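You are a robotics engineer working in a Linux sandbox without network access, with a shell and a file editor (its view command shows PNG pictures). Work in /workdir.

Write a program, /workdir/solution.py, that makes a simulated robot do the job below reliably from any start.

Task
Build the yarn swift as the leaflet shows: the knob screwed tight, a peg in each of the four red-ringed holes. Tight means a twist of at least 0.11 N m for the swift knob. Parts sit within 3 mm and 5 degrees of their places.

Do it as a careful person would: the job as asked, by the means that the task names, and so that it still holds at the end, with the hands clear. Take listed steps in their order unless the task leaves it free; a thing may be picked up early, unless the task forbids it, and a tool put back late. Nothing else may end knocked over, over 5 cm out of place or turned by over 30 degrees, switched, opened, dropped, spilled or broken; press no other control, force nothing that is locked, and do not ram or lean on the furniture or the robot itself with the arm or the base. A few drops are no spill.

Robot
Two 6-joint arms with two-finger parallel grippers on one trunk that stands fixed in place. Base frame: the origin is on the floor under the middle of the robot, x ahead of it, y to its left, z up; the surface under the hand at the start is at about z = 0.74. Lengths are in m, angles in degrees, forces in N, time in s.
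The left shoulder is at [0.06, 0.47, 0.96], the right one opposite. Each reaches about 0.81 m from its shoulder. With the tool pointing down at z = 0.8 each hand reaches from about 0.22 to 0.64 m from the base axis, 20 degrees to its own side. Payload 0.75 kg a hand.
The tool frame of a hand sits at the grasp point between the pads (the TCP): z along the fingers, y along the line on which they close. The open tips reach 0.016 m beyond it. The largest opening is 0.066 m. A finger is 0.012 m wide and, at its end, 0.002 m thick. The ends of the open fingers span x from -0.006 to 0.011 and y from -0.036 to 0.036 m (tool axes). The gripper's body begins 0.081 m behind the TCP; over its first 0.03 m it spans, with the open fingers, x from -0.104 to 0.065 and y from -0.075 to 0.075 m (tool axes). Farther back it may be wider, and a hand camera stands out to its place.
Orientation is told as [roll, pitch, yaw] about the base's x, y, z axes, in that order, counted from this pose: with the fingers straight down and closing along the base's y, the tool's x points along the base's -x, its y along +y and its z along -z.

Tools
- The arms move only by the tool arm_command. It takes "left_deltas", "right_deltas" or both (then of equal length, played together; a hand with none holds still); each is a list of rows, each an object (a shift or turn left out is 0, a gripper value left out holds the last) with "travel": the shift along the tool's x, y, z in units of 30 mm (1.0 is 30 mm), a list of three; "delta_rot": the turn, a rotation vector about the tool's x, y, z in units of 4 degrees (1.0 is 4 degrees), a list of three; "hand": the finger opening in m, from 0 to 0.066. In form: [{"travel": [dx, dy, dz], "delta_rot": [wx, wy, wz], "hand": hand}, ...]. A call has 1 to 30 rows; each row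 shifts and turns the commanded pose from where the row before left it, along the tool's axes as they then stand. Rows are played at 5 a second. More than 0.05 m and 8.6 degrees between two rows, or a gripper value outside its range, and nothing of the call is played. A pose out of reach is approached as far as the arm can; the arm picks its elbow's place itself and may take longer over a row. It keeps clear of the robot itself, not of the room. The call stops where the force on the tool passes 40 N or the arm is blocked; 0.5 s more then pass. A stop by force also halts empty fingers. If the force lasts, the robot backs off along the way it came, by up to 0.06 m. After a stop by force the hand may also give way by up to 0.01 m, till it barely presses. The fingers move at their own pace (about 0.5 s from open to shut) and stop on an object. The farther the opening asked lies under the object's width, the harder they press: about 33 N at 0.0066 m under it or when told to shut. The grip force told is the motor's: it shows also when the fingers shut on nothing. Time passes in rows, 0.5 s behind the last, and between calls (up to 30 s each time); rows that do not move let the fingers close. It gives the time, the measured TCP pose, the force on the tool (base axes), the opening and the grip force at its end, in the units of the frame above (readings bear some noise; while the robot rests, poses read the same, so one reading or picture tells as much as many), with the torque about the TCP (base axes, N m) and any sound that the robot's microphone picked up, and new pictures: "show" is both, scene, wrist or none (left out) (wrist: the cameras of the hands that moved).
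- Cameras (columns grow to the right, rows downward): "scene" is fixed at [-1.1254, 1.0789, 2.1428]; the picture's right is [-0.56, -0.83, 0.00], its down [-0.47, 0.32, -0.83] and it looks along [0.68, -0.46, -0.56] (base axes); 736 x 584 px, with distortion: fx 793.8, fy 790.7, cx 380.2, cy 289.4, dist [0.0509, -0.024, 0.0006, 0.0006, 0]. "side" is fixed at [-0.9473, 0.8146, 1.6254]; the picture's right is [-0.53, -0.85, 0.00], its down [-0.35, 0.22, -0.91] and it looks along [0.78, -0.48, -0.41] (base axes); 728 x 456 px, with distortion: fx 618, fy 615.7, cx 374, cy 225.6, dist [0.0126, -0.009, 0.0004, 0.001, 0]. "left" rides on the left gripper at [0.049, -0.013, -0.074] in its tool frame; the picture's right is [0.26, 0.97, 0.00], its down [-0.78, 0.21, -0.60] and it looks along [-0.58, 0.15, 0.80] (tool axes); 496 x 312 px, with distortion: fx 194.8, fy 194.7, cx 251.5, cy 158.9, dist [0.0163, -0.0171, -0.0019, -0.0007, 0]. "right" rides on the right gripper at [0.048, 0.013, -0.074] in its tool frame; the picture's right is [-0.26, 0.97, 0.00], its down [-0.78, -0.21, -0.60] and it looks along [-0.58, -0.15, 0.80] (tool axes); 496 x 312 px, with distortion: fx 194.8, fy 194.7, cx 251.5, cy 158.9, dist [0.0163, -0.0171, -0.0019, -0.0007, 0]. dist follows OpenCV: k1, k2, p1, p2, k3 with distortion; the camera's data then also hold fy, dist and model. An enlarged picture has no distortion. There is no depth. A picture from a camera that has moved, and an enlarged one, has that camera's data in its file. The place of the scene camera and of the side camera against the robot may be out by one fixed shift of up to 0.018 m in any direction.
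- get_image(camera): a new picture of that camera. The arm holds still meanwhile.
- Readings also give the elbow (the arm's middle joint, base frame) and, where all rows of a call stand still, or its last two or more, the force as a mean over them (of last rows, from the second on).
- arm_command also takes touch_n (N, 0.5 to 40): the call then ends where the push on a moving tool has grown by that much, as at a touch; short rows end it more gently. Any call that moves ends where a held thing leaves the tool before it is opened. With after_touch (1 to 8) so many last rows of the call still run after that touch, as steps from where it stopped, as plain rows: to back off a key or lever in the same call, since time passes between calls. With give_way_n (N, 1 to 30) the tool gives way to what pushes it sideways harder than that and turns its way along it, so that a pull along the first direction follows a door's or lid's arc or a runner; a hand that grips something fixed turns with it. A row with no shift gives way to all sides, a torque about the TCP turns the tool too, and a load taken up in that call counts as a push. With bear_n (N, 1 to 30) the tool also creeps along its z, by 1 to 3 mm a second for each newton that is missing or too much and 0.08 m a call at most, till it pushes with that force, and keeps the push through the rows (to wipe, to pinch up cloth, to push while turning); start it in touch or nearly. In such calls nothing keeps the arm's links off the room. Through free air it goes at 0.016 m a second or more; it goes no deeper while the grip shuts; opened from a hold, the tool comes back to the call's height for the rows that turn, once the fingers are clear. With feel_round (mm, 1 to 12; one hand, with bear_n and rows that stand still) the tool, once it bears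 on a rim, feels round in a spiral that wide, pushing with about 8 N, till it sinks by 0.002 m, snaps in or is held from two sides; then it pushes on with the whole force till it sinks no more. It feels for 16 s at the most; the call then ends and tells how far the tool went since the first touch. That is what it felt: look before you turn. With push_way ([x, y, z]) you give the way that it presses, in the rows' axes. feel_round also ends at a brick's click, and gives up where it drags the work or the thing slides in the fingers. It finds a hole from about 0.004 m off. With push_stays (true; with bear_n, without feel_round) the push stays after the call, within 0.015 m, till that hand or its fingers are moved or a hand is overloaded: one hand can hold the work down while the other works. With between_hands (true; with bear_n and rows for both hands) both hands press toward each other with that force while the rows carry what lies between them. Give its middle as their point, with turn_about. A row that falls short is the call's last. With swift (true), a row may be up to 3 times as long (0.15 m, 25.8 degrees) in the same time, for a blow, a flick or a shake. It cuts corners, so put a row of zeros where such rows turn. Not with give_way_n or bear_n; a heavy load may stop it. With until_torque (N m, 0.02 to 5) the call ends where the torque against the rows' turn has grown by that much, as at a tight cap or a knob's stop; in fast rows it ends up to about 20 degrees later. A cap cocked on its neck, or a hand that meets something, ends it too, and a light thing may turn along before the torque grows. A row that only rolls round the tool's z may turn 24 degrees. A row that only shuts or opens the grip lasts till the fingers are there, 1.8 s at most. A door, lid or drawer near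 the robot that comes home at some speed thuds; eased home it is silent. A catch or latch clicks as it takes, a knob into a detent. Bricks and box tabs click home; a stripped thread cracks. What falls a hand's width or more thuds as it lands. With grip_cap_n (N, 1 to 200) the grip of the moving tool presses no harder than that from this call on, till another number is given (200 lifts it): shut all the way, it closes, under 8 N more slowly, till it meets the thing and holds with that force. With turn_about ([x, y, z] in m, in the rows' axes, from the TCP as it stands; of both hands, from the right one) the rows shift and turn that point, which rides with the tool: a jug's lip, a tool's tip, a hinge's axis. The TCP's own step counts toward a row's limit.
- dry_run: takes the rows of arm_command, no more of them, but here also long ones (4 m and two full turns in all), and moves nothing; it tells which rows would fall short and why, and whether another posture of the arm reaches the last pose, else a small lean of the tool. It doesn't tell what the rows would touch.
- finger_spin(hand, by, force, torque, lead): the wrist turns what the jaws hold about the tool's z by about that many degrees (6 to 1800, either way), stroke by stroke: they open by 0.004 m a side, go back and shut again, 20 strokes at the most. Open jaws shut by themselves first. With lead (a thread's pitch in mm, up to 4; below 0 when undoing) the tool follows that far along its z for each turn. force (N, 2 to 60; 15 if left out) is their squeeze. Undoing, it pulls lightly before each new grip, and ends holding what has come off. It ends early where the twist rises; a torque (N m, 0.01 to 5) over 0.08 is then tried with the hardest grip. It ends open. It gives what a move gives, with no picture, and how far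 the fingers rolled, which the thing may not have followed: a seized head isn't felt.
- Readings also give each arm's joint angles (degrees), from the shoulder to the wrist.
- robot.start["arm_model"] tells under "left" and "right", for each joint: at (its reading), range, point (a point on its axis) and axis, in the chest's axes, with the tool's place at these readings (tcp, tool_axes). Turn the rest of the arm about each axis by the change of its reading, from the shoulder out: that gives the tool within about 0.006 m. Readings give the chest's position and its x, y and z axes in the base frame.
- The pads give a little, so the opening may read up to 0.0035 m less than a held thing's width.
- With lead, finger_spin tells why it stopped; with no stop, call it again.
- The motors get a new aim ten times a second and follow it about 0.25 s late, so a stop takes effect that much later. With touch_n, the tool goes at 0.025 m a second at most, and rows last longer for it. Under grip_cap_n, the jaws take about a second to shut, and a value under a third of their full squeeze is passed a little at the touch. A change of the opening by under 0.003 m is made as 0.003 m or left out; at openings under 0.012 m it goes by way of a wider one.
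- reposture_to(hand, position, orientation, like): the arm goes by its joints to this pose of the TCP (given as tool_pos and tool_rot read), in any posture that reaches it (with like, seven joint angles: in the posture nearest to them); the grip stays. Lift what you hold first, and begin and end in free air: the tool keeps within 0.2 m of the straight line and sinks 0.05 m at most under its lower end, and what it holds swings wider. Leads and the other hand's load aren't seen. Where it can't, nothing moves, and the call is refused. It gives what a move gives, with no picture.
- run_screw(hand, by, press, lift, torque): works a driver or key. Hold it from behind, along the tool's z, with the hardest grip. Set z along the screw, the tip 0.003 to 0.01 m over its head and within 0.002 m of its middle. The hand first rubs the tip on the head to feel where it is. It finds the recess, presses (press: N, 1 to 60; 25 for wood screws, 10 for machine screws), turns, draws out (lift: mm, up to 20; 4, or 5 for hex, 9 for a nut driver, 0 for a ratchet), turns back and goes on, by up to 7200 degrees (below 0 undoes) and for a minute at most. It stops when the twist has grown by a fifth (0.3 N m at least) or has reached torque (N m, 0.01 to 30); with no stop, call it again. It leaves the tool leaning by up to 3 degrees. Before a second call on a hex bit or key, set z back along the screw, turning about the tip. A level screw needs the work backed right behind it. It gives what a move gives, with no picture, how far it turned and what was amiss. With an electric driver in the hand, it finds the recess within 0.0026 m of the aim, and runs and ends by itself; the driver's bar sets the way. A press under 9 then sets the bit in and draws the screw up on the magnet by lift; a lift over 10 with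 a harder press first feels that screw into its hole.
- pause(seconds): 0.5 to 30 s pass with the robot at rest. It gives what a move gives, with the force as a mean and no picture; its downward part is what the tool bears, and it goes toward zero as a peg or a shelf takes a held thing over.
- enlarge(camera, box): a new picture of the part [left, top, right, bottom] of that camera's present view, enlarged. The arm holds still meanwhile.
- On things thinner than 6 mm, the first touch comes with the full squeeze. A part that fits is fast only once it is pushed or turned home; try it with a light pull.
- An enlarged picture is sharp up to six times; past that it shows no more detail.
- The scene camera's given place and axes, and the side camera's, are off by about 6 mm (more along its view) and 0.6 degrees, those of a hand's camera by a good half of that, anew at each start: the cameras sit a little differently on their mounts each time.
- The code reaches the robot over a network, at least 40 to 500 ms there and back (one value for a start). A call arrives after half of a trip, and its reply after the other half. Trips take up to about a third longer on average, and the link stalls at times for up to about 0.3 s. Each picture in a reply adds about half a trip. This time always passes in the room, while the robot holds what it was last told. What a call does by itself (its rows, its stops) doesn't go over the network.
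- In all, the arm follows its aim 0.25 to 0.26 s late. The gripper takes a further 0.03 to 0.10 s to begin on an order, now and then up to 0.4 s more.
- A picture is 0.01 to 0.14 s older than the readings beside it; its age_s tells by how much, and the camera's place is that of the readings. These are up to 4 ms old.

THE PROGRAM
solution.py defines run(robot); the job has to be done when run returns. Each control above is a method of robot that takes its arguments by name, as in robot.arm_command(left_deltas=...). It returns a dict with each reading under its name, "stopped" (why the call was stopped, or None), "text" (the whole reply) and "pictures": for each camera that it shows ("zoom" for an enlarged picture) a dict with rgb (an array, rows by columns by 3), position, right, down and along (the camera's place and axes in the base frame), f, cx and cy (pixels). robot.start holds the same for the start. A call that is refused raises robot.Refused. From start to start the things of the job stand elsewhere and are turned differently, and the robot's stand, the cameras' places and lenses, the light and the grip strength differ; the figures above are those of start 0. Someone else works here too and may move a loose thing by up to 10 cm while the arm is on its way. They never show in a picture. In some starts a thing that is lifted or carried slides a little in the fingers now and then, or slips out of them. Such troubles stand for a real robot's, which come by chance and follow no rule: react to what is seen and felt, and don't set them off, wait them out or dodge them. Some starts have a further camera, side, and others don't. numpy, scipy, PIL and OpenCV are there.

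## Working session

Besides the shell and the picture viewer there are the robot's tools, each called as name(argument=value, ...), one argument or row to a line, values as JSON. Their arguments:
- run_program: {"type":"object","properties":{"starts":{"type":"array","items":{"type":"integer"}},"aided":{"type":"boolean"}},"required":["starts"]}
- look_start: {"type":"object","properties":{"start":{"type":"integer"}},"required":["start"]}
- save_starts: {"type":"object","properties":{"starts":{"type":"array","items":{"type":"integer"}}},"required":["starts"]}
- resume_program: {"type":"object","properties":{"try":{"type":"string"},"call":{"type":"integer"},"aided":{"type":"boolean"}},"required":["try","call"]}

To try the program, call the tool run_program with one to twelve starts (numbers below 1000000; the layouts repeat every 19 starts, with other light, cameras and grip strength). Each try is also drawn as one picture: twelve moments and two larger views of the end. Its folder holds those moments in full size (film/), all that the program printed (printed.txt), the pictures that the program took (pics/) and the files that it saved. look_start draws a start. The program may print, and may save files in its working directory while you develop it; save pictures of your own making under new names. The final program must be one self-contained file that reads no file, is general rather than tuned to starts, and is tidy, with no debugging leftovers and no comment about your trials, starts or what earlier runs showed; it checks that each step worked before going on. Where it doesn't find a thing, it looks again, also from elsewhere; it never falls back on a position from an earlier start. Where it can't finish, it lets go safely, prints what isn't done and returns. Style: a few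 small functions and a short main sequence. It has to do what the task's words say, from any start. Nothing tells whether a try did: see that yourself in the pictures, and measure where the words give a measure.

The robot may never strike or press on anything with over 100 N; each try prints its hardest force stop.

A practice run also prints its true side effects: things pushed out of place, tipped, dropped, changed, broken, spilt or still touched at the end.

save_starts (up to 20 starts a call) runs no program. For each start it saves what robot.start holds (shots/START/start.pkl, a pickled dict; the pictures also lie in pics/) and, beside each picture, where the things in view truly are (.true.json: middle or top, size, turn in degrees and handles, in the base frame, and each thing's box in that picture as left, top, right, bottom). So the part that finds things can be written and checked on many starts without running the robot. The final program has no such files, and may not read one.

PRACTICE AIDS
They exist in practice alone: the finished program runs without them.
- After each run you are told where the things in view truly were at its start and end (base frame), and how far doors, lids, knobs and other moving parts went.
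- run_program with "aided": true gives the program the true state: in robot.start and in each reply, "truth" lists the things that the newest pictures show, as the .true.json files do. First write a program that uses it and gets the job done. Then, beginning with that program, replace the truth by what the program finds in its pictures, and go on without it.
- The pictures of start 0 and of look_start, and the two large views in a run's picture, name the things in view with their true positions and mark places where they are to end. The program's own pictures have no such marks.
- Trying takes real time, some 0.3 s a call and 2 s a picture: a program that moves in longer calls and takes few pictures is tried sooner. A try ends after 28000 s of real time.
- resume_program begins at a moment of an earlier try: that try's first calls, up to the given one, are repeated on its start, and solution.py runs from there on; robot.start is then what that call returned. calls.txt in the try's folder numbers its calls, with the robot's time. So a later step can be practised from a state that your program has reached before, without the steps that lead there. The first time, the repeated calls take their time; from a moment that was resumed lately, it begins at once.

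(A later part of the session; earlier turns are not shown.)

```bash
cd /workdir; cat dev/main.py | head -c 29000
```

```text
# ----------------------------------------------------------------- finding

WORK = upright((0.421, -0.03, BENCH), 55 * DEG)     # where both hands reach and the swift turns clear of everything
LEGS, ARMS, TIP = 0.022, 0.042, 0.07                # heights: top of the legs, bottom of the arms, spindle's tip
RACK = [upright((x, -0.035, 0.01)) for x in (-0.09, -0.03, 0.03, 0.09)]     # the pegs' places in their tray
LOOKOUTS = {'left': [(0.5, 0.33, -105), (0.5, 0.44, -105), (0.44, 0.2, -105), (0.44, 0.3, -20),
                     (0.42, 0.05, -105), (0.42, 0.05, -20)],
            'right': [(0.44, -0.29, 100), (0.44, -0.19, 100), (0.44, -0.39, 100), (0.44, -0.25, 15),
                      (0.44, -0.03, 100), (0.44, -0.03, 15)]}


def sight_foot(arm, view, poses, shifts, step):
    score, T = view.search(FOOT, poses, shifts, step)
    T, share = view.fit(FOOT, T, (0.02, 0.02, 0.02, 0.1, 0.1, 0.1), (12, 8, 6, 4, 3, 2, 2), by_colour=True)
    log('foot', round(score, 2), round(share, 2), desc(T))
    if score > 0.42 and share > 0.5:
        arm.sightings.append((view.joints, np.linalg.inv(view.camera) @ T))
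        arm.calibrate()
        return True


def survey(arm):
    """Finds the foot and calibrates the arm on it, looking from many sides."""
    arm.sightings, arm.offsets, arm.mount = [], np.zeros(6), arm.told_mount
    for point in WORK[:3, 3] + [(0, 0.04, 0), (0.1, 0.1, 0), (-0.07, 0.13, 0), (0.12, -0.05, 0)]:
        if sight_foot(arm, arm.look_at(point, 0.34), turns(upright(point), range(0, 90, 5)), grid(0.18, 0.012), 0.012):
            break
    else:
        raise Trouble('the foot is not in sight')
    for distance, swing, lean in ((0.26, 0, 0), (0.2, 60, 0), (0.28, 90, 15), (0.19, 0, 0),
                                  (0.2, -60, 0), (0.28, -90, 15), (0.3, -30, 25), (0.19, 20, 28)):
        view = arm.look_at(arm.foot[:3, 3], distance, swing * DEG, lean * DEG)
        sight_foot(arm, view, turns(arm.foot, range(-9, 10, 3)), grid(0.04, 0.008), 0.008)
    log('CAL', arm.side, desc(arm.foot), np.degrees(arm.offsets), mm(np.linalg.inv(arm.told_mount) @ arm.mount), round(arm.cost, 1), len(arm.sightings))
    if len(arm.sightings) < 7:
        raise Trouble('the foot has gone out of sight')


def locate_foot(arm, view, span=0.02, turn=3, covered=False):
    """Where the foot stands. It counts as unmoved unless another place fits the picture clearly better."""
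    found = view.search(FOOT, turns(arm.foot, range(-turn, turn + 1, 3)), grid(span, 0.004), 0.005)[1]
    kept, moved = (view.fit(FOOT, T, (slack, slack, 1e-4, 1e-3, 1e-3, 0.05), by_colour=True)
                   for T, slack in ((arm.foot, 0.0004), (found, 0.0004 + span)))
    T, share = moved if moved[1] > max(kept[1] + 0.1, 0.3) else kept
    log('foot at', round(kept[1], 2), round(moved[1], 2), desc(T), mm(T) - mm(arm.foot)); PICS[-1]['lying'] = (FOOT.name, T, arm.foot)
    if share < 0.3 and not covered:
        raise Trouble('the foot is not where it was')
    arm.foot = upright((*T[:2, 3], BENCH), heading(T))
    return arm.foot


def locate(view, shape, near, span=0.012, turn=0, height=0.003):
    """Where a part stands that is known to within `span` metres, `turn` degrees and `height` metres."""
    score, T = view.search(shape, turns(near, np.arange(-turn, turn + 0.1, 0.5)), grid(span, 0.002), 0.002, by_colour=False)
    T, share = max((view.fit(shape, T @ frame((x, 0, 0)), (0.005, 0.005, height, 0.002, 0.002, 0.02))
                    for x in (0, 0.004, -0.004, 0.008, -0.008)), key=lambda fit: fit[1])
    log('lying', shape.name, round(score, 2), round(share, 2), desc(T)); PICS[-1]['lying'] = (shape.name, T, near)
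    if share < (0.3 if shape is SWIFT else 0.5):
        raise Trouble(f'the {shape.name} is not where it was')
    return upright(T[:3, 3], heading(T))


def scan(arm):
    """Pictures of the arm's side of the bench, from one lookout after another."""
    for x, y, yaw in LOOKOUTS[arm.side]:
        point = np.array([x, y, BENCH])
        yield point, arm.look_at(point, 0.37, arm.bearing(point) - yaw * DEG)


def find(arm, shape, swift=None):
    """Looks for a loose part, anywhere but on the swift, and makes sure of it from close by."""
    for point, view in scan(arm):
        if swift is not None:
            view.hide_part(SWIFT, swift, 0.008)
        middle = upright(point + (0, 0, 0.004))
        if shape in (PALE, DARK):
            score, T = view.search(shape, turns(middle, range(-90, 90, 2)), grid(0.18, 0.008), 0.006)
            shifts = grid(0.012, 0.002, 0.08) @ T[:3, :3].T
            T = view.search(shape, turns(T, np.arange(-3, 3.1, 0.5)), shifts, 0.002, by_colour=False)[1]
        else:
            score, T = view.search(shape, [frame(shift) @ middle for shift in grid(0.16, 0.08)], grid(0.04, 0.003), 0.0035)
        log('find', shape.name, round(score, 2), desc(T)); PICS[-1]['lying'] = (shape.name, T, T)
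        if score > (0.78 if shape is KNOB else 0.5):
            with suppress(Trouble):
                close = 0.2 if shape in (PALE, DARK) else 0.28
                return locate(arm.look_at(T[:3, 3], close), shape, T, 0.016, 2 * (shape in (PALE, DARK)))
    raise Trouble(f'the {shape.name} is not in sight')


def find_tray(arm):
    """The peg tray, with its rack on the side of negative y."""
    for point, view in scan(arm):
        score, T = view.search(TRAY, turns(upright(point), range(-90, 90, 4)), grid(0.2, 0.008), 0.008)
        T, share = view.fit(TRAY, T, (0.01, 0.01, 0.0002, 0.001, 0.001, 0.1), (8, 6, 4, 3), by_colour=True)
        log('tray', round(score, 2), round(share, 2), desc(T)); PICS[-1]['lying'] = (TRAY.name, T, T)
        if score > 0.55:
            T = upright(T[:3, 3], heading(T))
            return min(turns(T, (0, 180)), key=lambda T: view.colour(grey, place(T, grid(0, 0.005, 0.1) + RACK[0][:3, 3] * (0, 1, 2))))
    raise Trouble('the peg tray is not in sight')


def locate_swift(arm, near):
    """The crossed arms, heading along the end of the pale one that is nearest to the heading of `near`."""
    view = arm.look_at(near[:3, 3], 0.33)
    T = view.search(SWIFT, turns(near, range(0, 90, 2)), grid(0.024, 0.004), 0.004, by_colour=False)[1]
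    T = locate(view, SWIFT, T, 0.006, 2, 0.0002)
    T = max(turns(T, (0, 90)), key=lambda T: view.colour(blond, place(T, grid(0, 0.005, 0.1) + (0, 0, 0.016))))
    view.hide_part(SWIFT, T, 0.003)
    arm.foot = upright((*T[:2, 3], BENCH), heading(T))     # legs that do not show lie under the arms
    locate_foot(arm, view, 0, 45, covered=True)
    return facing(T, heading(near), np.pi)


def locate_peg(view, near):
    """A peg in the rack, by its head against the grey tray."""
    score, T = view.search(SEATED_PEG, [near], grid(0.008, 0.002), 0.002)
    T, share = view.fit(SEATED_PEG, T, (0.005, 0.005, 1e-4, 1e-3, 1e-3, 1e-3), by_colour=True)
    log('racked', round(score, 2), round(share, 2), between(near, T)[:2] * 1000); PICS[-1]['lying'] = (PEG.name, T, near)
    if score < 0.33 or np.linalg.norm(between(near, T)[:2]) > 0.007:
        raise Trouble('the peg is not in its place in the rack')
    return upright(T[:3, 3], heading(near))


def locate_ring(view, near, span):
    score, T = view.search(RING, [near], grid(span, 0.001), 0.0012)
    log('ring', round(score, 2), desc(T)); PICS[-1]['lying'] = (RING.name, T, near)
    if score < 0.1:
        raise Trouble('the red ring is not in sight')
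    return T


def in_hand(arm):
    """Takes a picture and finds in it how the part lies in the hand; the part is then left out of the view."""
    view, shape = arm.look(), arm.load
    pads, before = view.tool @ frame((0.004, 0, 0.01)), view.tool @ arm.held
    poses = [pads @ frame(turn=(0, angle * DEG, 0)) @ np.linalg.inv(pads) @ before
             for angle in np.arange(-shape.sway, shape.sway + 1, 1.5)]
    slides = grid(0.005, 0.00125, 0.0075)[:, [1, 2, 0]] + (0, 0, 0.0075)
    score, T = view.search(shape, poses, slides @ view.tool[:3, :3].T, 0.001, by_colour=False)
    slack = np.array((0.004, 0.002, 0.003, 0.005, 0.0005 + 0.002 * shape.sway, 0.005))
    kept = view.fit(shape, before, slack / 8, (5, 3, 2, 2))
    moved = max((view.fit(shape, start, slack, (5, 3, 2, 2)) for start in (before, T)), key=lambda fit: fit[1])
    T, share = moved if moved[1] - kept[1] > min(60 * np.linalg.norm((moved[0] - kept[0])[:3, 3]), 0.2) else kept
    d = between(before, T); log('held', shape.name, round(score, 2), round(share, 2), d[:3] * 1000, np.degrees(d[3:]), mm(np.linalg.inv(view.tool) @ T)); PICS[-1]['held'] = (shape.name, T, before)
    if share < 0.3:
        raise Trouble(f'the {shape.name} does not sit right in the hand')
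    view.hide_part(shape, T, 0.0005)
    arm.held = np.linalg.inv(view.tool) @ T
    return view


# ---------------------------------------------------------------- handling

# The hand from its tips up, in the tool's frame: from what z on it spans which x, and how far y goes beyond the pads.
HAND_STEPS = np.array([(0.018, -0.007, 0.011, 0.005), (0.0, -0.014, 0.014, 0.013), (-0.016, -0.02, 0.02, 0.02),
                       (-0.035, -0.03, 0.03, 0.03), (-0.063, 0.0, 0.067, 0.01), (-0.081, -0.04, 0.04, 0.052),
                       (-0.105, -0.104, 0.067, 0.052)])


def rim(length, width, height):
    """Points along the upper edges of a box."""
    points = grid(width, 0.004, length - width)
    return points[(np.abs(points) > (length - 0.003, width - 0.003, 1)).any(axis=1)] + (0, 0, height)


def obstacles(foot, tray, pegs, swift=None):
    """Points on the things that the hand has to keep clear of, the robot's own deck among them."""
    peg = np.vstack([ring(0.009, z, count=12) for z in np.arange(0.106, 0, -0.01)])
    parts = [rim(0.18, 0.6, z) for z in (0.78, 0.805, 0.833)] + [place(foot, leg) for leg in crossed([rim(0.14, 0.02, LEGS)])]
    parts += [place(tray, rim(0.124 + wall, 0.08 + wall, 0.024)) for wall in (0, 0.004)] + [place(tray @ T, peg) for T in pegs]
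    return np.vstack(parts + [place(swift, bar) for bar in crossed([rim(0.22, 0.016, 0.016)]) if swift is not None])


def choose_grip(arm, point, yaw, opening, obstacles, leans=(0, 10, 20, 30, 38, 45)):
    """The tool pose at `point` that keeps clear of the obstacles, leans least and heads nearest to `yaw`."""
    bottom, back, front, side = HAND_STEPS.T

    def room(T):
        x, y, z = place(np.linalg.inv(T), obstacles).T[:, :, None]
        gap = np.max([back - x, x - front, np.abs(y) - side - opening / 2, z - bottom], axis=0).min()
        return ramp(gap, -0.003, 0.006) * arm.reaches(raised(T, 0.04))

    best = max((pointing(point, arm.bearing(point) + swing * DEG, lean * DEG) for swing in range(-130, 131, 5) for lean in leans),
               key=lambda T: np.sqrt(room(T)) - 0.04 * abs(heading(T) - yaw) - (1 + T[2, 2]))
    log('grip', desc(best), round(room(best) * 9 - 3, 1))
    if not room(best):
        raise Trouble('the hand cannot get at the part')
    return best


def close_on(arm, part, grip, width, care=0.001):
    """Sinks the open hand to `grip`, a pose in the part's frame, and shuts it."""
    if arm.lower(part, np.linalg.inv(grip), mouth=0.012, care=care) > 0.008:
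        raise Trouble('something is in the way of the fingers')
    arm.play([], hand=0.0)
    if abs(arm.opening() + 0.0013 - width) > 0.003:
        raise Trouble('the fingers have missed')


def lift(arm, shape, part, grip):
    close_on(arm, part, grip, shape.width)
    arm.load, arm.held, arm.origin = shape, np.linalg.inv(arm.pose()) @ part, part
    arm.held[1, 3], bite = 0, arm.held[2, 3]
    arm.rise(0.035)
    in_hand(arm)
    if shape is not PEG and arm.held[2, 3] > bite + 0.007:
        raise Trouble(f'the {shape.name} is sliding out of the fingers')


def take(arm, shape, part, tool):
    """Looks at the part once more from just above, grips it with the tool pose `tool`, and lifts it."""
    if shape not in (PALE, DARK):
        part = upright(part[:3, 3], heading(tool))
    arm.travel(raised(tool, 0.06), hand=shape.width + 0.013)
    lift(arm, shape, locate(arm.look(), shape, part, height=0.002), np.linalg.inv(part) @ tool)


def carry(arm, goal):
    """Brings the part in the hand to `goal`.

    The long arms stay low over their tray and keep away from the leaflet; a peg goes round those that stand."""
    height, tool = 0.91, goal @ np.linalg.inv(arm.held)
    if arm.load in (PALE, DARK):
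        for y in arm.pose()[1, 3], goal[1, 3]:
            height = 0.83 if y > 0.2 else 0.9
            arm.go(pointing((0.39, max(y, 0.12), height), 0, 17 * DEG))
    by_way_of = [frame((0.32, -0.26, height) - tool[:3, 3]) @ tool] * (arm.load is PEG)
    arm.travel(*by_way_of, tool, height=height)


def release(arm, margin=0.015):
    arm.load = None
    arm.play([], hand=min(arm.opening() + margin, OPEN))
    arm.rise(0.05)


def put_on_spindle(arm, goal, mouth, home, sits, below=None, wiggles=6):
    """Lines the part in the hand up over the foot, and lowers it until it `sits` within a range of heights over `goal`.

    `below` is the shape and pose of what is on the spindle already and hides the foot."""
    hover = BENCH + TIP + 0.022 - goal[2, 3]
    carry(arm, raised(goal, hover + 0.008))
    for nudge in (0, -0.0015, 0.0015):
        arm.go(raised(goal, hover) @ np.linalg.inv(arm.held), step=0.012)
        view = in_hand(arm)
        if below:
            view.hide_part(*below, 0.003)
        foot = locate_foot(arm, view, covered=arm.load is KNOB)
        goal = upright((*foot[:2, 3], goal[2, 3]), heading(goal)); PICS[-1]['goal'] = goal
        first = arm.lower(goal @ frame((nudge, 0, 0)), arm.held, mouth, wiggles=wiggles, home=home)
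        in_hand(arm)
        left = between(goal, arm.pose() @ arm.held)[2]
        log('SEAT', arm.load.name, 'nudge', nudge, 'left', round(first * 1000, 1), round(left * 1000, 1), 'off', between(goal, arm.pose() @ arm.held)[:2] * 1000, 'F', arm.push())
        if sits[0] < left < sits[1]:
            return
        arm.rise(hover - left - 0.01)
    raise Trouble(f'the {arm.load.name} does not go onto the spindle')


def press_on(arm, slat, home, wiggles):
    """Presses one arm of the swift down and level with a fingertip on either side of the spindle.

    It is wiggled until it is less than `home` too high; returns how much that is in the end."""
    below = facing(slat @ upright((0, 0, 0.012), 90 * DEG), arm.bearing(slat[:3, 3]), np.pi)
    tips = pointing((0.004, 0, 0.0165), 0)
    arm.travel(raised(below @ tips, 0.04), height=0.85, hand=0.05)
    left = arm.lower(below, np.linalg.inv(tips), mouth=0.02, care=0.001, wiggles=wiggles, home=home + 0.004) - 0.004
    log('PRESS', round(left * 1000, 1), arm.push())
    arm.rise(0.03)
    return left


def square_up(arm, slat):
    """Grips an arm that is wedged askew in the notch, and works it upright."""
    slat, grip = facing(slat, arm.bearing(slat[:3, 3]), np.pi), pointing((-0.026, 0, 0.0225), 0, 10 * DEG)
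    arm.travel(raised(slat @ grip, 0.05), height=0.85, hand=0.046)
    close_on(arm, slat, grip, DARK.width + 0.002)
    for width in (0.003, 0.005, 0.006):
        arm.play([arm.inverse(frame(shift) @ arm.commanded()) - arm.offsets for shift in width * WIGGLE]); log('SQUARE', arm.opening())
        if arm.opening() < DARK.width:
            break
    release(arm)


def slide(arm, part, goal):
    """Slides the gripped thing over the bench, from the pose `part` to `goal`."""
    held = np.linalg.inv(arm.pose()) @ part
    arm.go(raised(goal, 0.005) @ np.linalg.inv(held), step=0.008)
    for _ in range(2):
        off = between(goal, arm.pose() @ held) * (1, 1, 0, 0, 0, 1)
        arm.go(arm.commanded() @ held @ frame(-off[:3], -off[3:]) @ np.linalg.inv(held), step=0.004)


def screw_tight(arm, height):
    """Turns the gripped knob clockwise, stroke by stroke, until it holds a twist well above the one asked for."""
    for _ in range(16):
        stop = arm.roll(135 * DEG, 12, until_torque=0.2); log('stroke', desc(arm.pose()), arm.twist(), arm.opening(), round(arm.aim[5] / DEG), stop)
        if stop:
            for _ in range(12):
                arm.roll(arm.aim[5] + 3 * DEG); log('creep', arm.twist())
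                if arm.twist() > 0.25:
                    return
        arm.play([], hand=KNOB.width + 0.01)
        arm.roll(-135 * DEG)
        arm.go(raised(arm.commanded(), (height - arm.pose()[2, 3]) / 2), hand=0.0)
        if abs(arm.opening() + 0.002 - KNOB.width) > 0.003:
            raise Trouble('the knob is not on the spindle')
    raise Trouble('the knob does not get tight')


def grip_knob(arm, swift):
    seat, grip = upright(swift[:3, 3] + (0, 0, 0.018), arm.bearing(swift[:3, 3])), pointing((0, 0, 0.0215), 0)
    arm.travel(raised(seat @ grip, 0.05), height=0.88, hand=0.048)
    close_on(arm, seat, grip, KNOB.width)


def turn_swift(arm, swift, by):
    """Turns the swift with the open fingers astride the arm along which it heads."""
    def fork(angle):
        point = place(upright(swift[:3, 3], angle), (0.11, 0, 0.021))[0]
        return arm.leaning(point, 7 * DEG) @ upright(yaw=wrap(arm.bearing(point) - angle - np.pi))

    start = heading(swift)
    arm.travel(arm.within_reach(raised(fork(start), 0.04)), hand=0.05)
    if arm.lower(fork(start) @ pointing((0, 0, 0), 0), pointing((0, 0, 0), 0), mouth=0.012, care=0.002) > 0.006:
        raise Trouble('the fingers do not get astride the arm')
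    arm.play([], hand=0.034)
    arm.go(*map(fork, np.linspace(start, start + by + 0.07 * np.sign(by), 10)), step=0.008)
    release(arm)


def peg_stands(view, hole):
    """A peg in the hole hides the side of the ring that faces away from the camera."""
    T, points = locate_ring(view, hole, 0.016), ring(0.0088, 0)
    return view.colour(scarlet, place(T, points[points @ unit(view.eye(T) * (1, 1, 0)) < -0.006])) < 0.2


def put_in_ring(arm, near):
    """Puts the peg in the hand into the ringed hole near `near`. The arm of the swift gives a little under it."""
    carry(arm, raised(near, 0.045))
    for nudge in (0, -0.0015, 0.0015, 0):
        arm.go(raised(near, 0.03) @ np.linalg.inv(arm.held), step=0.012)
        view = in_hand(arm)
        T = view.fit(RING, locate_ring(view, near, 0.03), (0.005, 0.005, 0.0002, 0.002, 0.002, 0.002), (4, 3, 2, 2))[0]
        near = upright(T[:3, 3], heading(near)); PICS[-1]['goal'] = near
        left = arm.lower(near @ frame((nudge, 0, -0.018)), arm.held, 0.018, wiggles=4, home=0.006)
        view = in_hand(arm)
        shoulder = view.tool @ arm.held @ frame((0, 0, 0.014))
        off = between(shoulder, locate_ring(view, shoulder, 0.014))[:2]
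        log('SEAT peg', nudge, 'left', round(left * 1000, 1), 'off', off * 1000, 'F', arm.push(), desc(near))
        if np.linalg.norm(off) < 0.0045:
            return near
        arm.rise(0.025)
    raise Trouble('the peg does not go into its hole')


def let_go(arm):
    """Empties the hand after a trouble: what it still holds goes back to where it came from."""
    if arm.load and arm.opening() > arm.load.width - 0.005:
        with suppress(Trouble):
            if np.linalg.norm((arm.pose() @ arm.held - arm.origin)[:2, 3]) > 0.025:
                arm.rise(0.06)
                carry(arm, raised(arm.origin, 0.04))
            arm.lower(arm.origin, arm.held, mouth=0.016, wiggles=3 * (arm.load is PEG))
    release(arm)
    arm.park()


# ------------------------------------------------------------------- steps

class Job:
    """The steps of the leaflet. Each can be begun anew after a trouble."""

    def __init__(self, robot):
        self.left, self.right = Arm(robot, 'left'), Arm(robot, 'right')
        self.swift = self.first = None      # the crossed arms, and their heading for the first peg
        self.spot = -140 * DEG              # the direction from the spindle in which the pegs are put in
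        self.knob_on, self.rings_tried = False, set()

    def set_foot(self, arm, leeway=(0.005, 0.008)):
        """Slides the foot by one of its legs to the work spot."""
        survey(arm)
        for _ in range(4):
            foot = facing(arm.foot, arm.bearing(arm.foot[:3, 3]), 90 * DEG)
            goal = facing(WORK, heading(foot), 90 * DEG)
            if (np.abs(foot - goal)[:2, 3] < leeway).all() and abs(heading(foot) - heading(goal)) < 20 * leeway[0]:
                return
            grips = [pointing((-0.045 - lean / 1000, 0, 0.026), 0, lean * DEG) for lean in range(0, 45, 3)]
            grip = next((g for g in grips if all(arm.reaches(raised(T @ g, 0.03)) for T in (foot, goal))), grips[-1])
            arm.travel(raised(foot @ grip, 0.04), height=0.87, hand=OPEN)
            close_on(arm, foot, grip, 0.041, care=0.003)
            slide(arm, foot, goal)
            release(arm)
            arm.foot = goal
            locate_foot(arm, arm.look_at(WORK[:3, 3], 0.24), 0.04, 12)
        raise Trouble('the foot does not stay at the work spot')

    def fit_collar(self, arm):
        self.set_foot(arm, (0.025, 0.025))
        tray = find_tray(arm)
        collar = find(arm, COLLAR)
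        point = collar[:3, 3] + (0, 0, 0.0215)
        take(arm, COLLAR, collar, choose_grip(arm, point, arm.bearing(point), 0.049, obstacles(arm.foot, tray, RACK)))
        goal = upright(arm.foot[:3, 3] + (0, 0, LEGS), arm.bearing(WORK[:3, 3]))
        put_on_spindle(arm, goal, mouth=0.038, home=0.003, sits=(-0.005, 0.0045))
        release(arm)

    def take_arm(self, arm, shape, off_centre):
        slat = find(arm, shape)
        slat = facing(slat, arm.bearing(slat[:3, 3]), np.pi)
        take(arm, shape, slat, slat @ pointing((-off_centre, 0, 0.0195), 0, 17 * DEG))

    def fit_pale_arm(self, arm):
        locate_foot(arm, arm.look_at(WORK[:3, 3], 0.26), 0.06, 15)
        self.take_arm(arm, PALE, 0.016)
        self.swift = upright(arm.foot[:3, 3] + (0, 0, ARMS), -11 * DEG)
        put_on_spindle(arm, self.swift, mouth=0.018, home=0.003, sits=(-0.005, 0.008))
        release(arm)

    def fit_dark_arm(self, arm):
        view = arm.look_at(self.swift[:3, 3], 0.25)
        self.swift = locate(view, PALE, self.swift, 0.02, 10, 0.0002)
        view.hide_part(PALE, self.swift, 0.003)
        self.swift[:2, 3] = locate_foot(arm, view, 0.04, 12)[:2, 3]
        self.take_arm(arm, DARK, 0.025)
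        put_on_spindle(arm, self.swift @ upright(yaw=-90 * DEG), mouth=0.016, home=0.005, sits=(-0.005, 0.012),
                       below=(PALE, self.swift), wiggles=4)
        release(arm)

    def join_arms(self, arm):
        """Presses the dark arm down until it is flush with the pale one."""
        for _ in range(3):
            self.swift = locate_swift(arm, self.swift)
            dark, level = self.swift @ upright(yaw=90 * DEG), press_on(arm, self.swift, 0.006, 3)
            if level < 0.0075 and press_on(arm, dark, level + 0.0015, 2) < level + 0.002:
                return
            square_up(arm, dark)
        raise Trouble('the arms do not sit in each other')

    def turn(self, arm, by):
        turn_swift(arm, facing(self.swift, self.spot - min(by, 0), 90 * DEG), by)
        self.swift = locate_swift(arm, self.swift @ upright(yaw=by / 2))

    def take_knob(self, arm):
        """Turns the swift's arms out of the way if need be, and picks the knob up."""
        try:
            knob = find(arm, KNOB, self.swift)
        except Trouble:
            self.turn(arm, -45 * DEG)
            knob = find(arm, KNOB, self.swift)
        x, y = between(self.swift, knob)[:2]
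        if min(abs(x), abs(y)) < 0.06 and np.hypot(x, y) < 0.28:
            self.turn(arm, wrap(np.arctan2(y, x) + 45 * DEG, 90 * DEG))
        point, others = knob[:3, 3] + (0, 0, 0.0225), obstacles(arm.foot, find_tray(arm), RACK, self.swift)
        take(arm, KNOB, knob, choose_grip(arm, point, arm.bearing(point), 0.045, others))

    def fit_knob(self, arm):
        self.swift = locate_swift(arm, self.swift)
        seat = upright(self.swift[:3, 3] + (0, 0, 0.016), arm.bearing(WORK[:3, 3]))
        if not self.knob_on or arm.look().colour(coal, place(seat, ring(0.008, 0.026))) < 0.5:
            self.take_knob(arm)
            put_on_spindle(arm, seat, mouth=0.012, home=0.006, sits=(0.0025, 0.011), below=(SWIFT, self.swift), wiggles=2)
            self.knob_on, arm.load = True, None
            if arm.pose()[2, 2] > -0.995:      # a leaning hand cannot turn it
                release(arm)
        if arm.opening() > KNOB.width:
            grip_knob(arm, self.swift)
        screw_tight(arm, seat[2, 3] + 0.0235)
        self.swift[:2, 3] = arm.pose()[:2, 3]
        release(arm, OPEN)

    def centre_swift(self, arm):
        """Slides the swift back by its knob if it has wandered from where its arms turn clear of everything."""
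        self.swift = locate_swift(arm, self.swift)
        if np.linalg.norm((self.swift - WORK)[:2, 3]) > 0.009:
            grip_knob(arm, self.swift)
            slide(arm, upright(self.swift[:3, 3]), upright((*WORK[:2, 3], self.swift[2, 3])))
            release(arm)
            self.swift[:2, 3] = WORK[:2, 3]
            self.swift = locate_swift(arm, self.swift)

    def bring_ring(self, arm, number):
        """Turns a ring to the one spot where the pegs are put in, with the arms over the foot's legs."""
        self.centre_swift(arm)
        self.spot = heading(facing(arm.foot, self.spot, 90 * DEG))
        if self.first is None:
            self.first = heading(facing(arm.foot, heading(self.swift), 90 * DEG))
        for _ in range(5):
            by = wrap(heading(facing(arm.foot, self.first - number * 90 * DEG, 90 * DEG)) - heading(self.swift)); log('by', round(by / DEG, 1))
            if abs(by) < (2.5 if number == 3 else 8) * DEG:
                return facing(self.swift, self.spot, 90 * DEG) @ upright((0.15, 0, 0.016), np.pi)
            self.turn(arm, np.clip(by, -95 * DEG, 45 * DEG))
        raise Trouble('the swift does not turn')

    def take_peg(self, arm, number):
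        """Takes a peg from the first place in the rack that has one."""
        tray = find_tray(arm)
        for k in np.roll(range(4), -number):
            peg, others = tray @ RACK[k], obstacles(arm.foot, tray, RACK[k + 1:])
            tool = choose_grip(arm, peg[:3, 3] + (0, 0, 0.06), heading(tray) + 90 * DEG, 0.032, others, (15,))
            arm.travel(raised(tool, 0.085), hand=0.032)
            with suppress(Trouble):
                peg = locate_peg(arm.look(), upright(peg[:3, 3], heading(tool)))
                break
        else:
            raise Trouble('no peg is left in the rack')
        lift(arm, PEG, peg, pointing((0, 0, 0.06), 0, 15 * DEG))

    def fit_peg(self, arm, number):
        hole = self.bring_ring(arm, number)
        if number in self.rings_tried and peg_stands(arm.look_at(hole[:3, 3], 0.22, 0, 15 * DEG), hole):
            return
        self.take_peg(arm, number)
        self.rings_tried.add(number)
        hole = put_in_ring(arm, hole)
        release(arm)
        if not peg_stands(arm.look(), hole):
            raise Trouble('the peg does not stand in its hole')

    def attempt(self, arm, step, *arguments):
        """Does one step with one arm, the other parked; after a trouble it lets go and begins the step anew."""
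        for _ in range(6):
            try:
                (self.right if arm is self.left else self.left).park()
                if arm.aim is None:
                    arm.park()
                arm.reposture(arm.aim)
                step(arm, *arguments)
                return True
            except Trouble as trouble:
                print(f'Trouble: {trouble}.'); log('TROUBLE', trouble, arm.reply['t'])
                with suppress(Trouble):
                    let_go(arm)
        return False


def run(robot):
    job = Job(robot)
    steps = [('foot', job.left, job.set_foot), ('collar', job.right, job.fit_collar),
             ('pale arm', job.left, job.fit_pale_arm), ('dark arm', job.left, job.fit_dark_arm),
             ('joint', job.right, job.join_arms), ('knob', job.right, job.fit_knob)]
    steps += [(f'peg {k + 1}', job.right, job.fit_peg, k) for k in range(4)]
    for k, (name, *step) in enumerate(steps):
        log('==', name, job.left.reply['t'], job.right.reply['t'], round(time.time() - T0)); TAG[0] = name
        if not job.attempt(*step):
            print('Not done:', ', '.join(name for name, *_ in steps[k:]))
            break
    for arm in (job.left, job.right):
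        with suppress(Trouble):
            arm.park()
```

```bash
cd /workdir; cat dev/tools.py; echo ------; cat dev/tail.py; echo -----; cat dev/build.sh; echo ----; cat dev/ed.py; echo ----; ls dev runs | head -200
```

```text
# ---- dev only
import pickle, time
np.set_printoptions(precision=2, suppress=True, linewidth=220)
LOG = open('log.txt', 'w'); PICS = []; REC = []
def log(*a): print(*a, file=LOG, flush=True)
def dump(): pickle.dump(PICS, open('pics.pkl', 'wb')); pickle.dump(REC, open('rec.pkl', 'wb'))
def mm(T): return np.round(T[:3, 3] * 1000, 1)
def desc(T): return f'{mm(T)} yaw {heading(T) / DEG:.1f} tilt {np.degrees(T[:2, 2] * np.sign(T[2, 2])).round(1)}'
TAG = ['']
_look = Arm.look
def look(self):
    v = _look(self); PICS.append(dict(tag=TAG[0], side=self.side, rgb=v.rgb.astype(np.uint8), lens=v.lens, joints=v.joints, tool=v.tool, camera=v.camera, opening=self.opening(), mount=self.mount, bench=self.bench, offsets=self.offsets)); return v
Arm.look = look
_play = Arm.play
def play(self, path, *a, **k):
    _play(self, path, *a, **k); r = self.reply; s = self.side; cmd = self.forward(self.aim + self.offsets)[0]; T = self.pose(); dq = np.degrees(self.aim - self.inverse(self.reading()))
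    REC.append(dict(side=s, aim=self.aim, q=self.inverse(self.reading()), t=r['t'], force=r[s + '_force'], tag=TAG[0], jr=np.array(r[s + '_joint angles'])[JOINTS], T=T, cmd=cmd))
    log('  ', s[0], len(path), r['t'], 'at', desc(T), 'lag', np.round((T - cmd)[:3, 3] * 1000, 1), dq.round(1), 'F', r[s + '_force'], 'open', r[s + '_opening'], r['stopped'] or '', 'SHORT' if 'out of reach' in r['text'] else '')
Arm.play = play
def truth(robot, name): return [t for t in robot.start.get('truth', []) if t['name'] == name]
------
_run = run; T0 = time.time()
def run(robot):
    try: _run(robot); log('END', round(time.time() - T0))
    finally: dump()
-----
#!/bin/bash
# build.sh secs file... -> solution.py
cd /workdir; W=$1; shift; (echo "WATCH=$W"; cat dev/watchdog.py; for f in "$@"; do cat dev/$f.py; done) > solution.py
----
import re
c=open('/workdir/dev/core.py').read(); m=open('/workdir/dev/main.py').read()
def sub(s,a,b):
    assert s.count(a)==1,(s.count(a),a); return s.replace(a,b)
def func(s,name,new):
    assert s.count(name)==1,name
    i=s.index(name); ind=len(s[:i])-len(s[:i].rstrip(' '))
    j=re.compile(r'\n\n+ {0,%d}\S'%ind).search(s+'\n\nX',i)
    return s[:i]+new.strip()+s[j.start():]
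def save(): open('/workdir/dev/core.py','w').write(c); open('/workdir/dev/main.py','w').write(m)
----
dev:
an1.py
an10.py
an2.py
an3.py
an4.py
an5.py
an6.py
an7.py
an8.py
an9.py
build.sh
core.py
core_v1.py
core_v2.py
core_v3.py
core_v5.py
core_v7.py
ed.py
fits006.pkl
head0.py
head1.py
kin.py
lay.py
main.py
main_v2.py
main_v3.py
main_v5.py
main_v7.py
mock.py
mock2.py
mock3.py
off.py
ov.py
sheet.py
show.py
st.py
state.py
sum.sh
t1.py
t10.py
t11.py
t12.py
t2.py
t3.py
t4.py
t5.py
t6.py
t7.py
t8.py
t9.py
tail.py
tools.py
vis0.py
watchdog.py
x1.py
x2.py
x3.py
x4.py
x5.py
x6.py

runs:
002_start10
002_start8
003_start8
004_start8
005_start8
006_start10
006_start13
006_start7
006_start8
007_start1
007_start8
008_start0
008_start16
008_start2
008_start7
009_start14
009_start5
009_start9
010_start14
010_start9
011_start8
012_start0
012_start14
013_start14
013_start16
014_start14
014_start16
015_start14
016_start0
016_start14
017_start1
017_start14
017_start16
017_start18
017_start2
017_start3
017_start5
017_start9
018_start16
019_start16
020_start16
021_start23
021_start25
021_start26
021_start27
021_start28
021_start29
021_start30
021_start31
021_start32
021_start34
021_start35
021_start36
022_start38
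022_start40
022_start41
022_start42
022_start43
022_start45
022_start46
022_start49
022_start50
022_start53
022_start55
022_start56
023_start40
023_start42
023_start45
023_start49
023_start50
023_start55
023_start57
023_start58
023_start60
023_start63
023_start68
023_start72
024_start55
025_start59
025_start61
025_start62
025_start64
025_start65
025_start66
025_start67
025_start70
025_start71
025_start73
025_start74
025_start75
```

```bash
cd /workdir; cat dev/mock3.py; cat dev/sum.sh; cat dev/state.py; cat dev/x6.py
```

```text
"""Runs solution.py against the kinematic stand-in; vision is stubbed by a tiny world model."""
import sys; sys.path.insert(0,'/workdir/dev')
from mock import *
os.makedirs('/tmp/mock',exist_ok=True); os.chdir('/tmp/mock')
def up(*names):
    f=sys._getframe(1)
    while f:
        if f.f_code.co_name in names: return f
        f=f.f_back
class Rb(Robot):
    strokes=0
    def reply(s,**k): return dict(Robot.reply(s,**k),stopped=None,text='',left_force=[0,0,0],right_force=[0,0,0],t=s.n,right_wrist_torque=[0,0,0.3])
    def arm_command(s,**k):
        r=Robot.arm_command(s,**k)
        for h in s.K:
            if s.r[h+'_opening']==0:
                f=up('close_on'); r[h+'_opening']=s.r[h+'_opening']=(f.f_locals['width'] if f else 0.032)-0.0015
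        if 'until_torque' in k:
            s.strokes+=1
            if s.strokes>2: r['stopped']='torque'
        return r
    def get_image(s,camera):
        p=dict(s.start['pictures'][camera]); P0,Ra=pose(s.start,camera); P1,Rb_=s.P[camera]; D=Rb_@Ra.T
        p['position']=P1+D@(np.array(p['position'])-P0)
        for k in('right','down','along'): p[k]=D@np.array(p[k])
        return s.reply(pictures={camera:p})
for st in sys.argv[1:]:
    g={}; exec(compile(open('/workdir/solution.py').read(),'solution.py','exec'),g); rb=Rb(int(st)); t=time.time()
    names={'foot':'swift foot','collar':'bearing collar','pale arm':'pale swift arm','dark arm':'dark swift arm','knob':'swift knob','peg tray':'peg tray'}
    W={}
    for k,n in names.items():
        th=[x for x in rb.start['truth'] if x['name']==n]
        if th: th=th[0]; W[k]=g['upright']((*th['centre'][:2],th['foot_top_z'][0]),np.radians(th['yaw']+(90 if k=='peg tray' else 0)))
    W.setdefault('collar',g['upright']((0.5,-0.15,0.74))); W.setdefault('knob',g['upright']((0.4,-0.2,0.74)))
    real_search,real_fit,done=g['View'].search,g['View'].fit,set()
    def search(s,shape,poses,*a,**k):
        key=(shape.name,sys._getframe(1).f_code.co_name,sys._getframe(1).f_lineno)
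        if key not in done:
            done.add(key); t0=time.time(); real_search(s,shape,poses,*a,**k)
            if time.time()-t0>1: print('slow',key,round(time.time()-t0,1))
        who=key[1]
        if who=='sight_foot': return 1.0,W['foot']
        if who=='locate_foot':
            W['foot']=g['facing'](g['WORK']@g['upright'](yaw=np.radians(float(os.environ.get('YAW',0)))*('swift' in W)),g['heading'](poses[len(poses)//2]),np.pi/2); return 1.0,W['foot']
        if who in('find','find_tray'): return 1.0,W[shape.name]
        if who=='locate_swift': return 1.0,W.setdefault('swift',poses[0])
        return 1.0,poses[len(poses)//2]
    def fit(s,shape,T,*a,**k):
        key=('fit',shape.name,sys._getframe(1).f_lineno)
        if key not in done: done.add(key); real_fit(s,shape,T,*a,**k)
        if shape.name=='foot' and sys._getframe(2).f_code.co_name=='locate_foot' and abs(g['wrap'](g['heading'](T)-g['heading'](W['foot']),np.pi/2))>0.05: return T,0.3
        return T,1.0
    real_colour=g['View'].colour
    def colour(s,tint,points):
        real_colour(s,tint,points)
        if tint.__name__=='scarlet': return 0
        if tint.__name__=='grey': return points[:,1].mean()
        d=points[-1]-points[0]; return abs(d@W['swift'][:3,0])
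    real_turn=g['turn_swift']
    def turn_swift(arm,swift,by,*a,**k):
        real_turn(arm,swift,by,*a,**k); W['swift']=W['swift']@g['upright'](yaw=by)
    g['View'].search,g['View'].fit,g['View'].colour,g['turn_swift']=search,fit,colour,turn_swift
    real_put=g['put_on_spindle']; g['put_on_spindle']=lambda *a,**k: real_put(*a,**dict(k,sits=(-1,1)))
    g['run'](rb); print(st,'ok',rb.n,'calls',round(time.time()-t,1),'s')
#!/bin/bash
# sum.sh run from to : the log without the per-move lines
awk "/== $2/,/== ${3:-zzz}/" /workdir/runs/$1/log.txt | grep -vE "^(   |foot [0-9]|stroke.*None)" | sed -e 's/tilt \[-\?0\. \+-\?0\.\]//' -e 's/  */ /g' | cut -c1-${W:-140}
"""state.py run call_time -> dev/st.py : the arms' state for a resumed try"""
import sys,pickle,numpy as np
run,t=sys.argv[1],float(sys.argv[2]); n=int(run.split('start')[1])
P=pickle.load(open(f'/workdir/runs/{run}/pics.pkl','rb')); R=pickle.load(open(f'/workdir/runs/{run}/rec.pkl','rb'))
s=pickle.load(open(f'/workdir/shots/{n}/start.pkl','rb'))
keep={k:v for k,v in s.items() if k.startswith(('left_','right_','chest','arm_model'))}
keep['pictures']={k:{a:np.array(s['pictures'][k][a]).tolist() for a in ('position','right','down','along')} for k in ('left','right')}
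arms={}
for side in ('left','right'):
    p=[p for p in P if p['side']==side][-1]; r=[r for r in R if r['side']==side and r['t']<=t][-1]
    arms[side]=dict(offsets=p['offsets'].tolist(),mount=p['mount'].tolist(),bench=np.array(p['bench']).tolist(),aim=r['aim'].tolist())
open('/workdir/dev/st.py','w').write(f'''
FIRST={keep!r}
SAVED={arms!r}
def resumed(robot):
    class Fake: start=FIRST
    out=[]
    for side in ('left','right'):
        a=Arm(Fake,side); a.robot,a.reply=robot,robot.start
        for k,v in SAVED[side].items(): setattr(a,k,np.array(v))
        out.append(a)
    return out
''')
def run(robot):
    out = open('log.txt', 'w')
    def show(tag, r):
        t = {t['name']: t for t in robot.get_image(camera='scene').get('truth', []) + robot.get_image(camera='right').get('truth', [])}
        print(tag, 'J6', r['right_joint angles'][6], 'Tz', r['right_wrist_torque'][2], 'F', r['right_force'], 'z', r['right_tool_pos'][2], r['right_opening'],
              [(t[n].get('yaw'), t[n]['foot_top_z'][0]) if n in t else None for n in ('swift foot', 'swift knob')], r['stopped'] or '', 'CRACK' * ('crack' in r['text']), file=out, flush=True)
    def roll(by, n=1): return robot.arm_command(right_deltas=[{'delta_rot': [0, 0, by / 4]}] * n + [{}])
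    show('start', robot.start)
    show('60', roll(12, 5)); show('120', roll(12, 5))
    for k in range(8): show('+6', roll(6))
    show('press', robot.arm_command(right_deltas=[{'travel': [0, 0, 0.2]}] * 4 + [{}]))
    for k in range(16):
        r = roll(2); show('+2', r)
        if r['right_wrist_torque'][2] > 0.42: break
```

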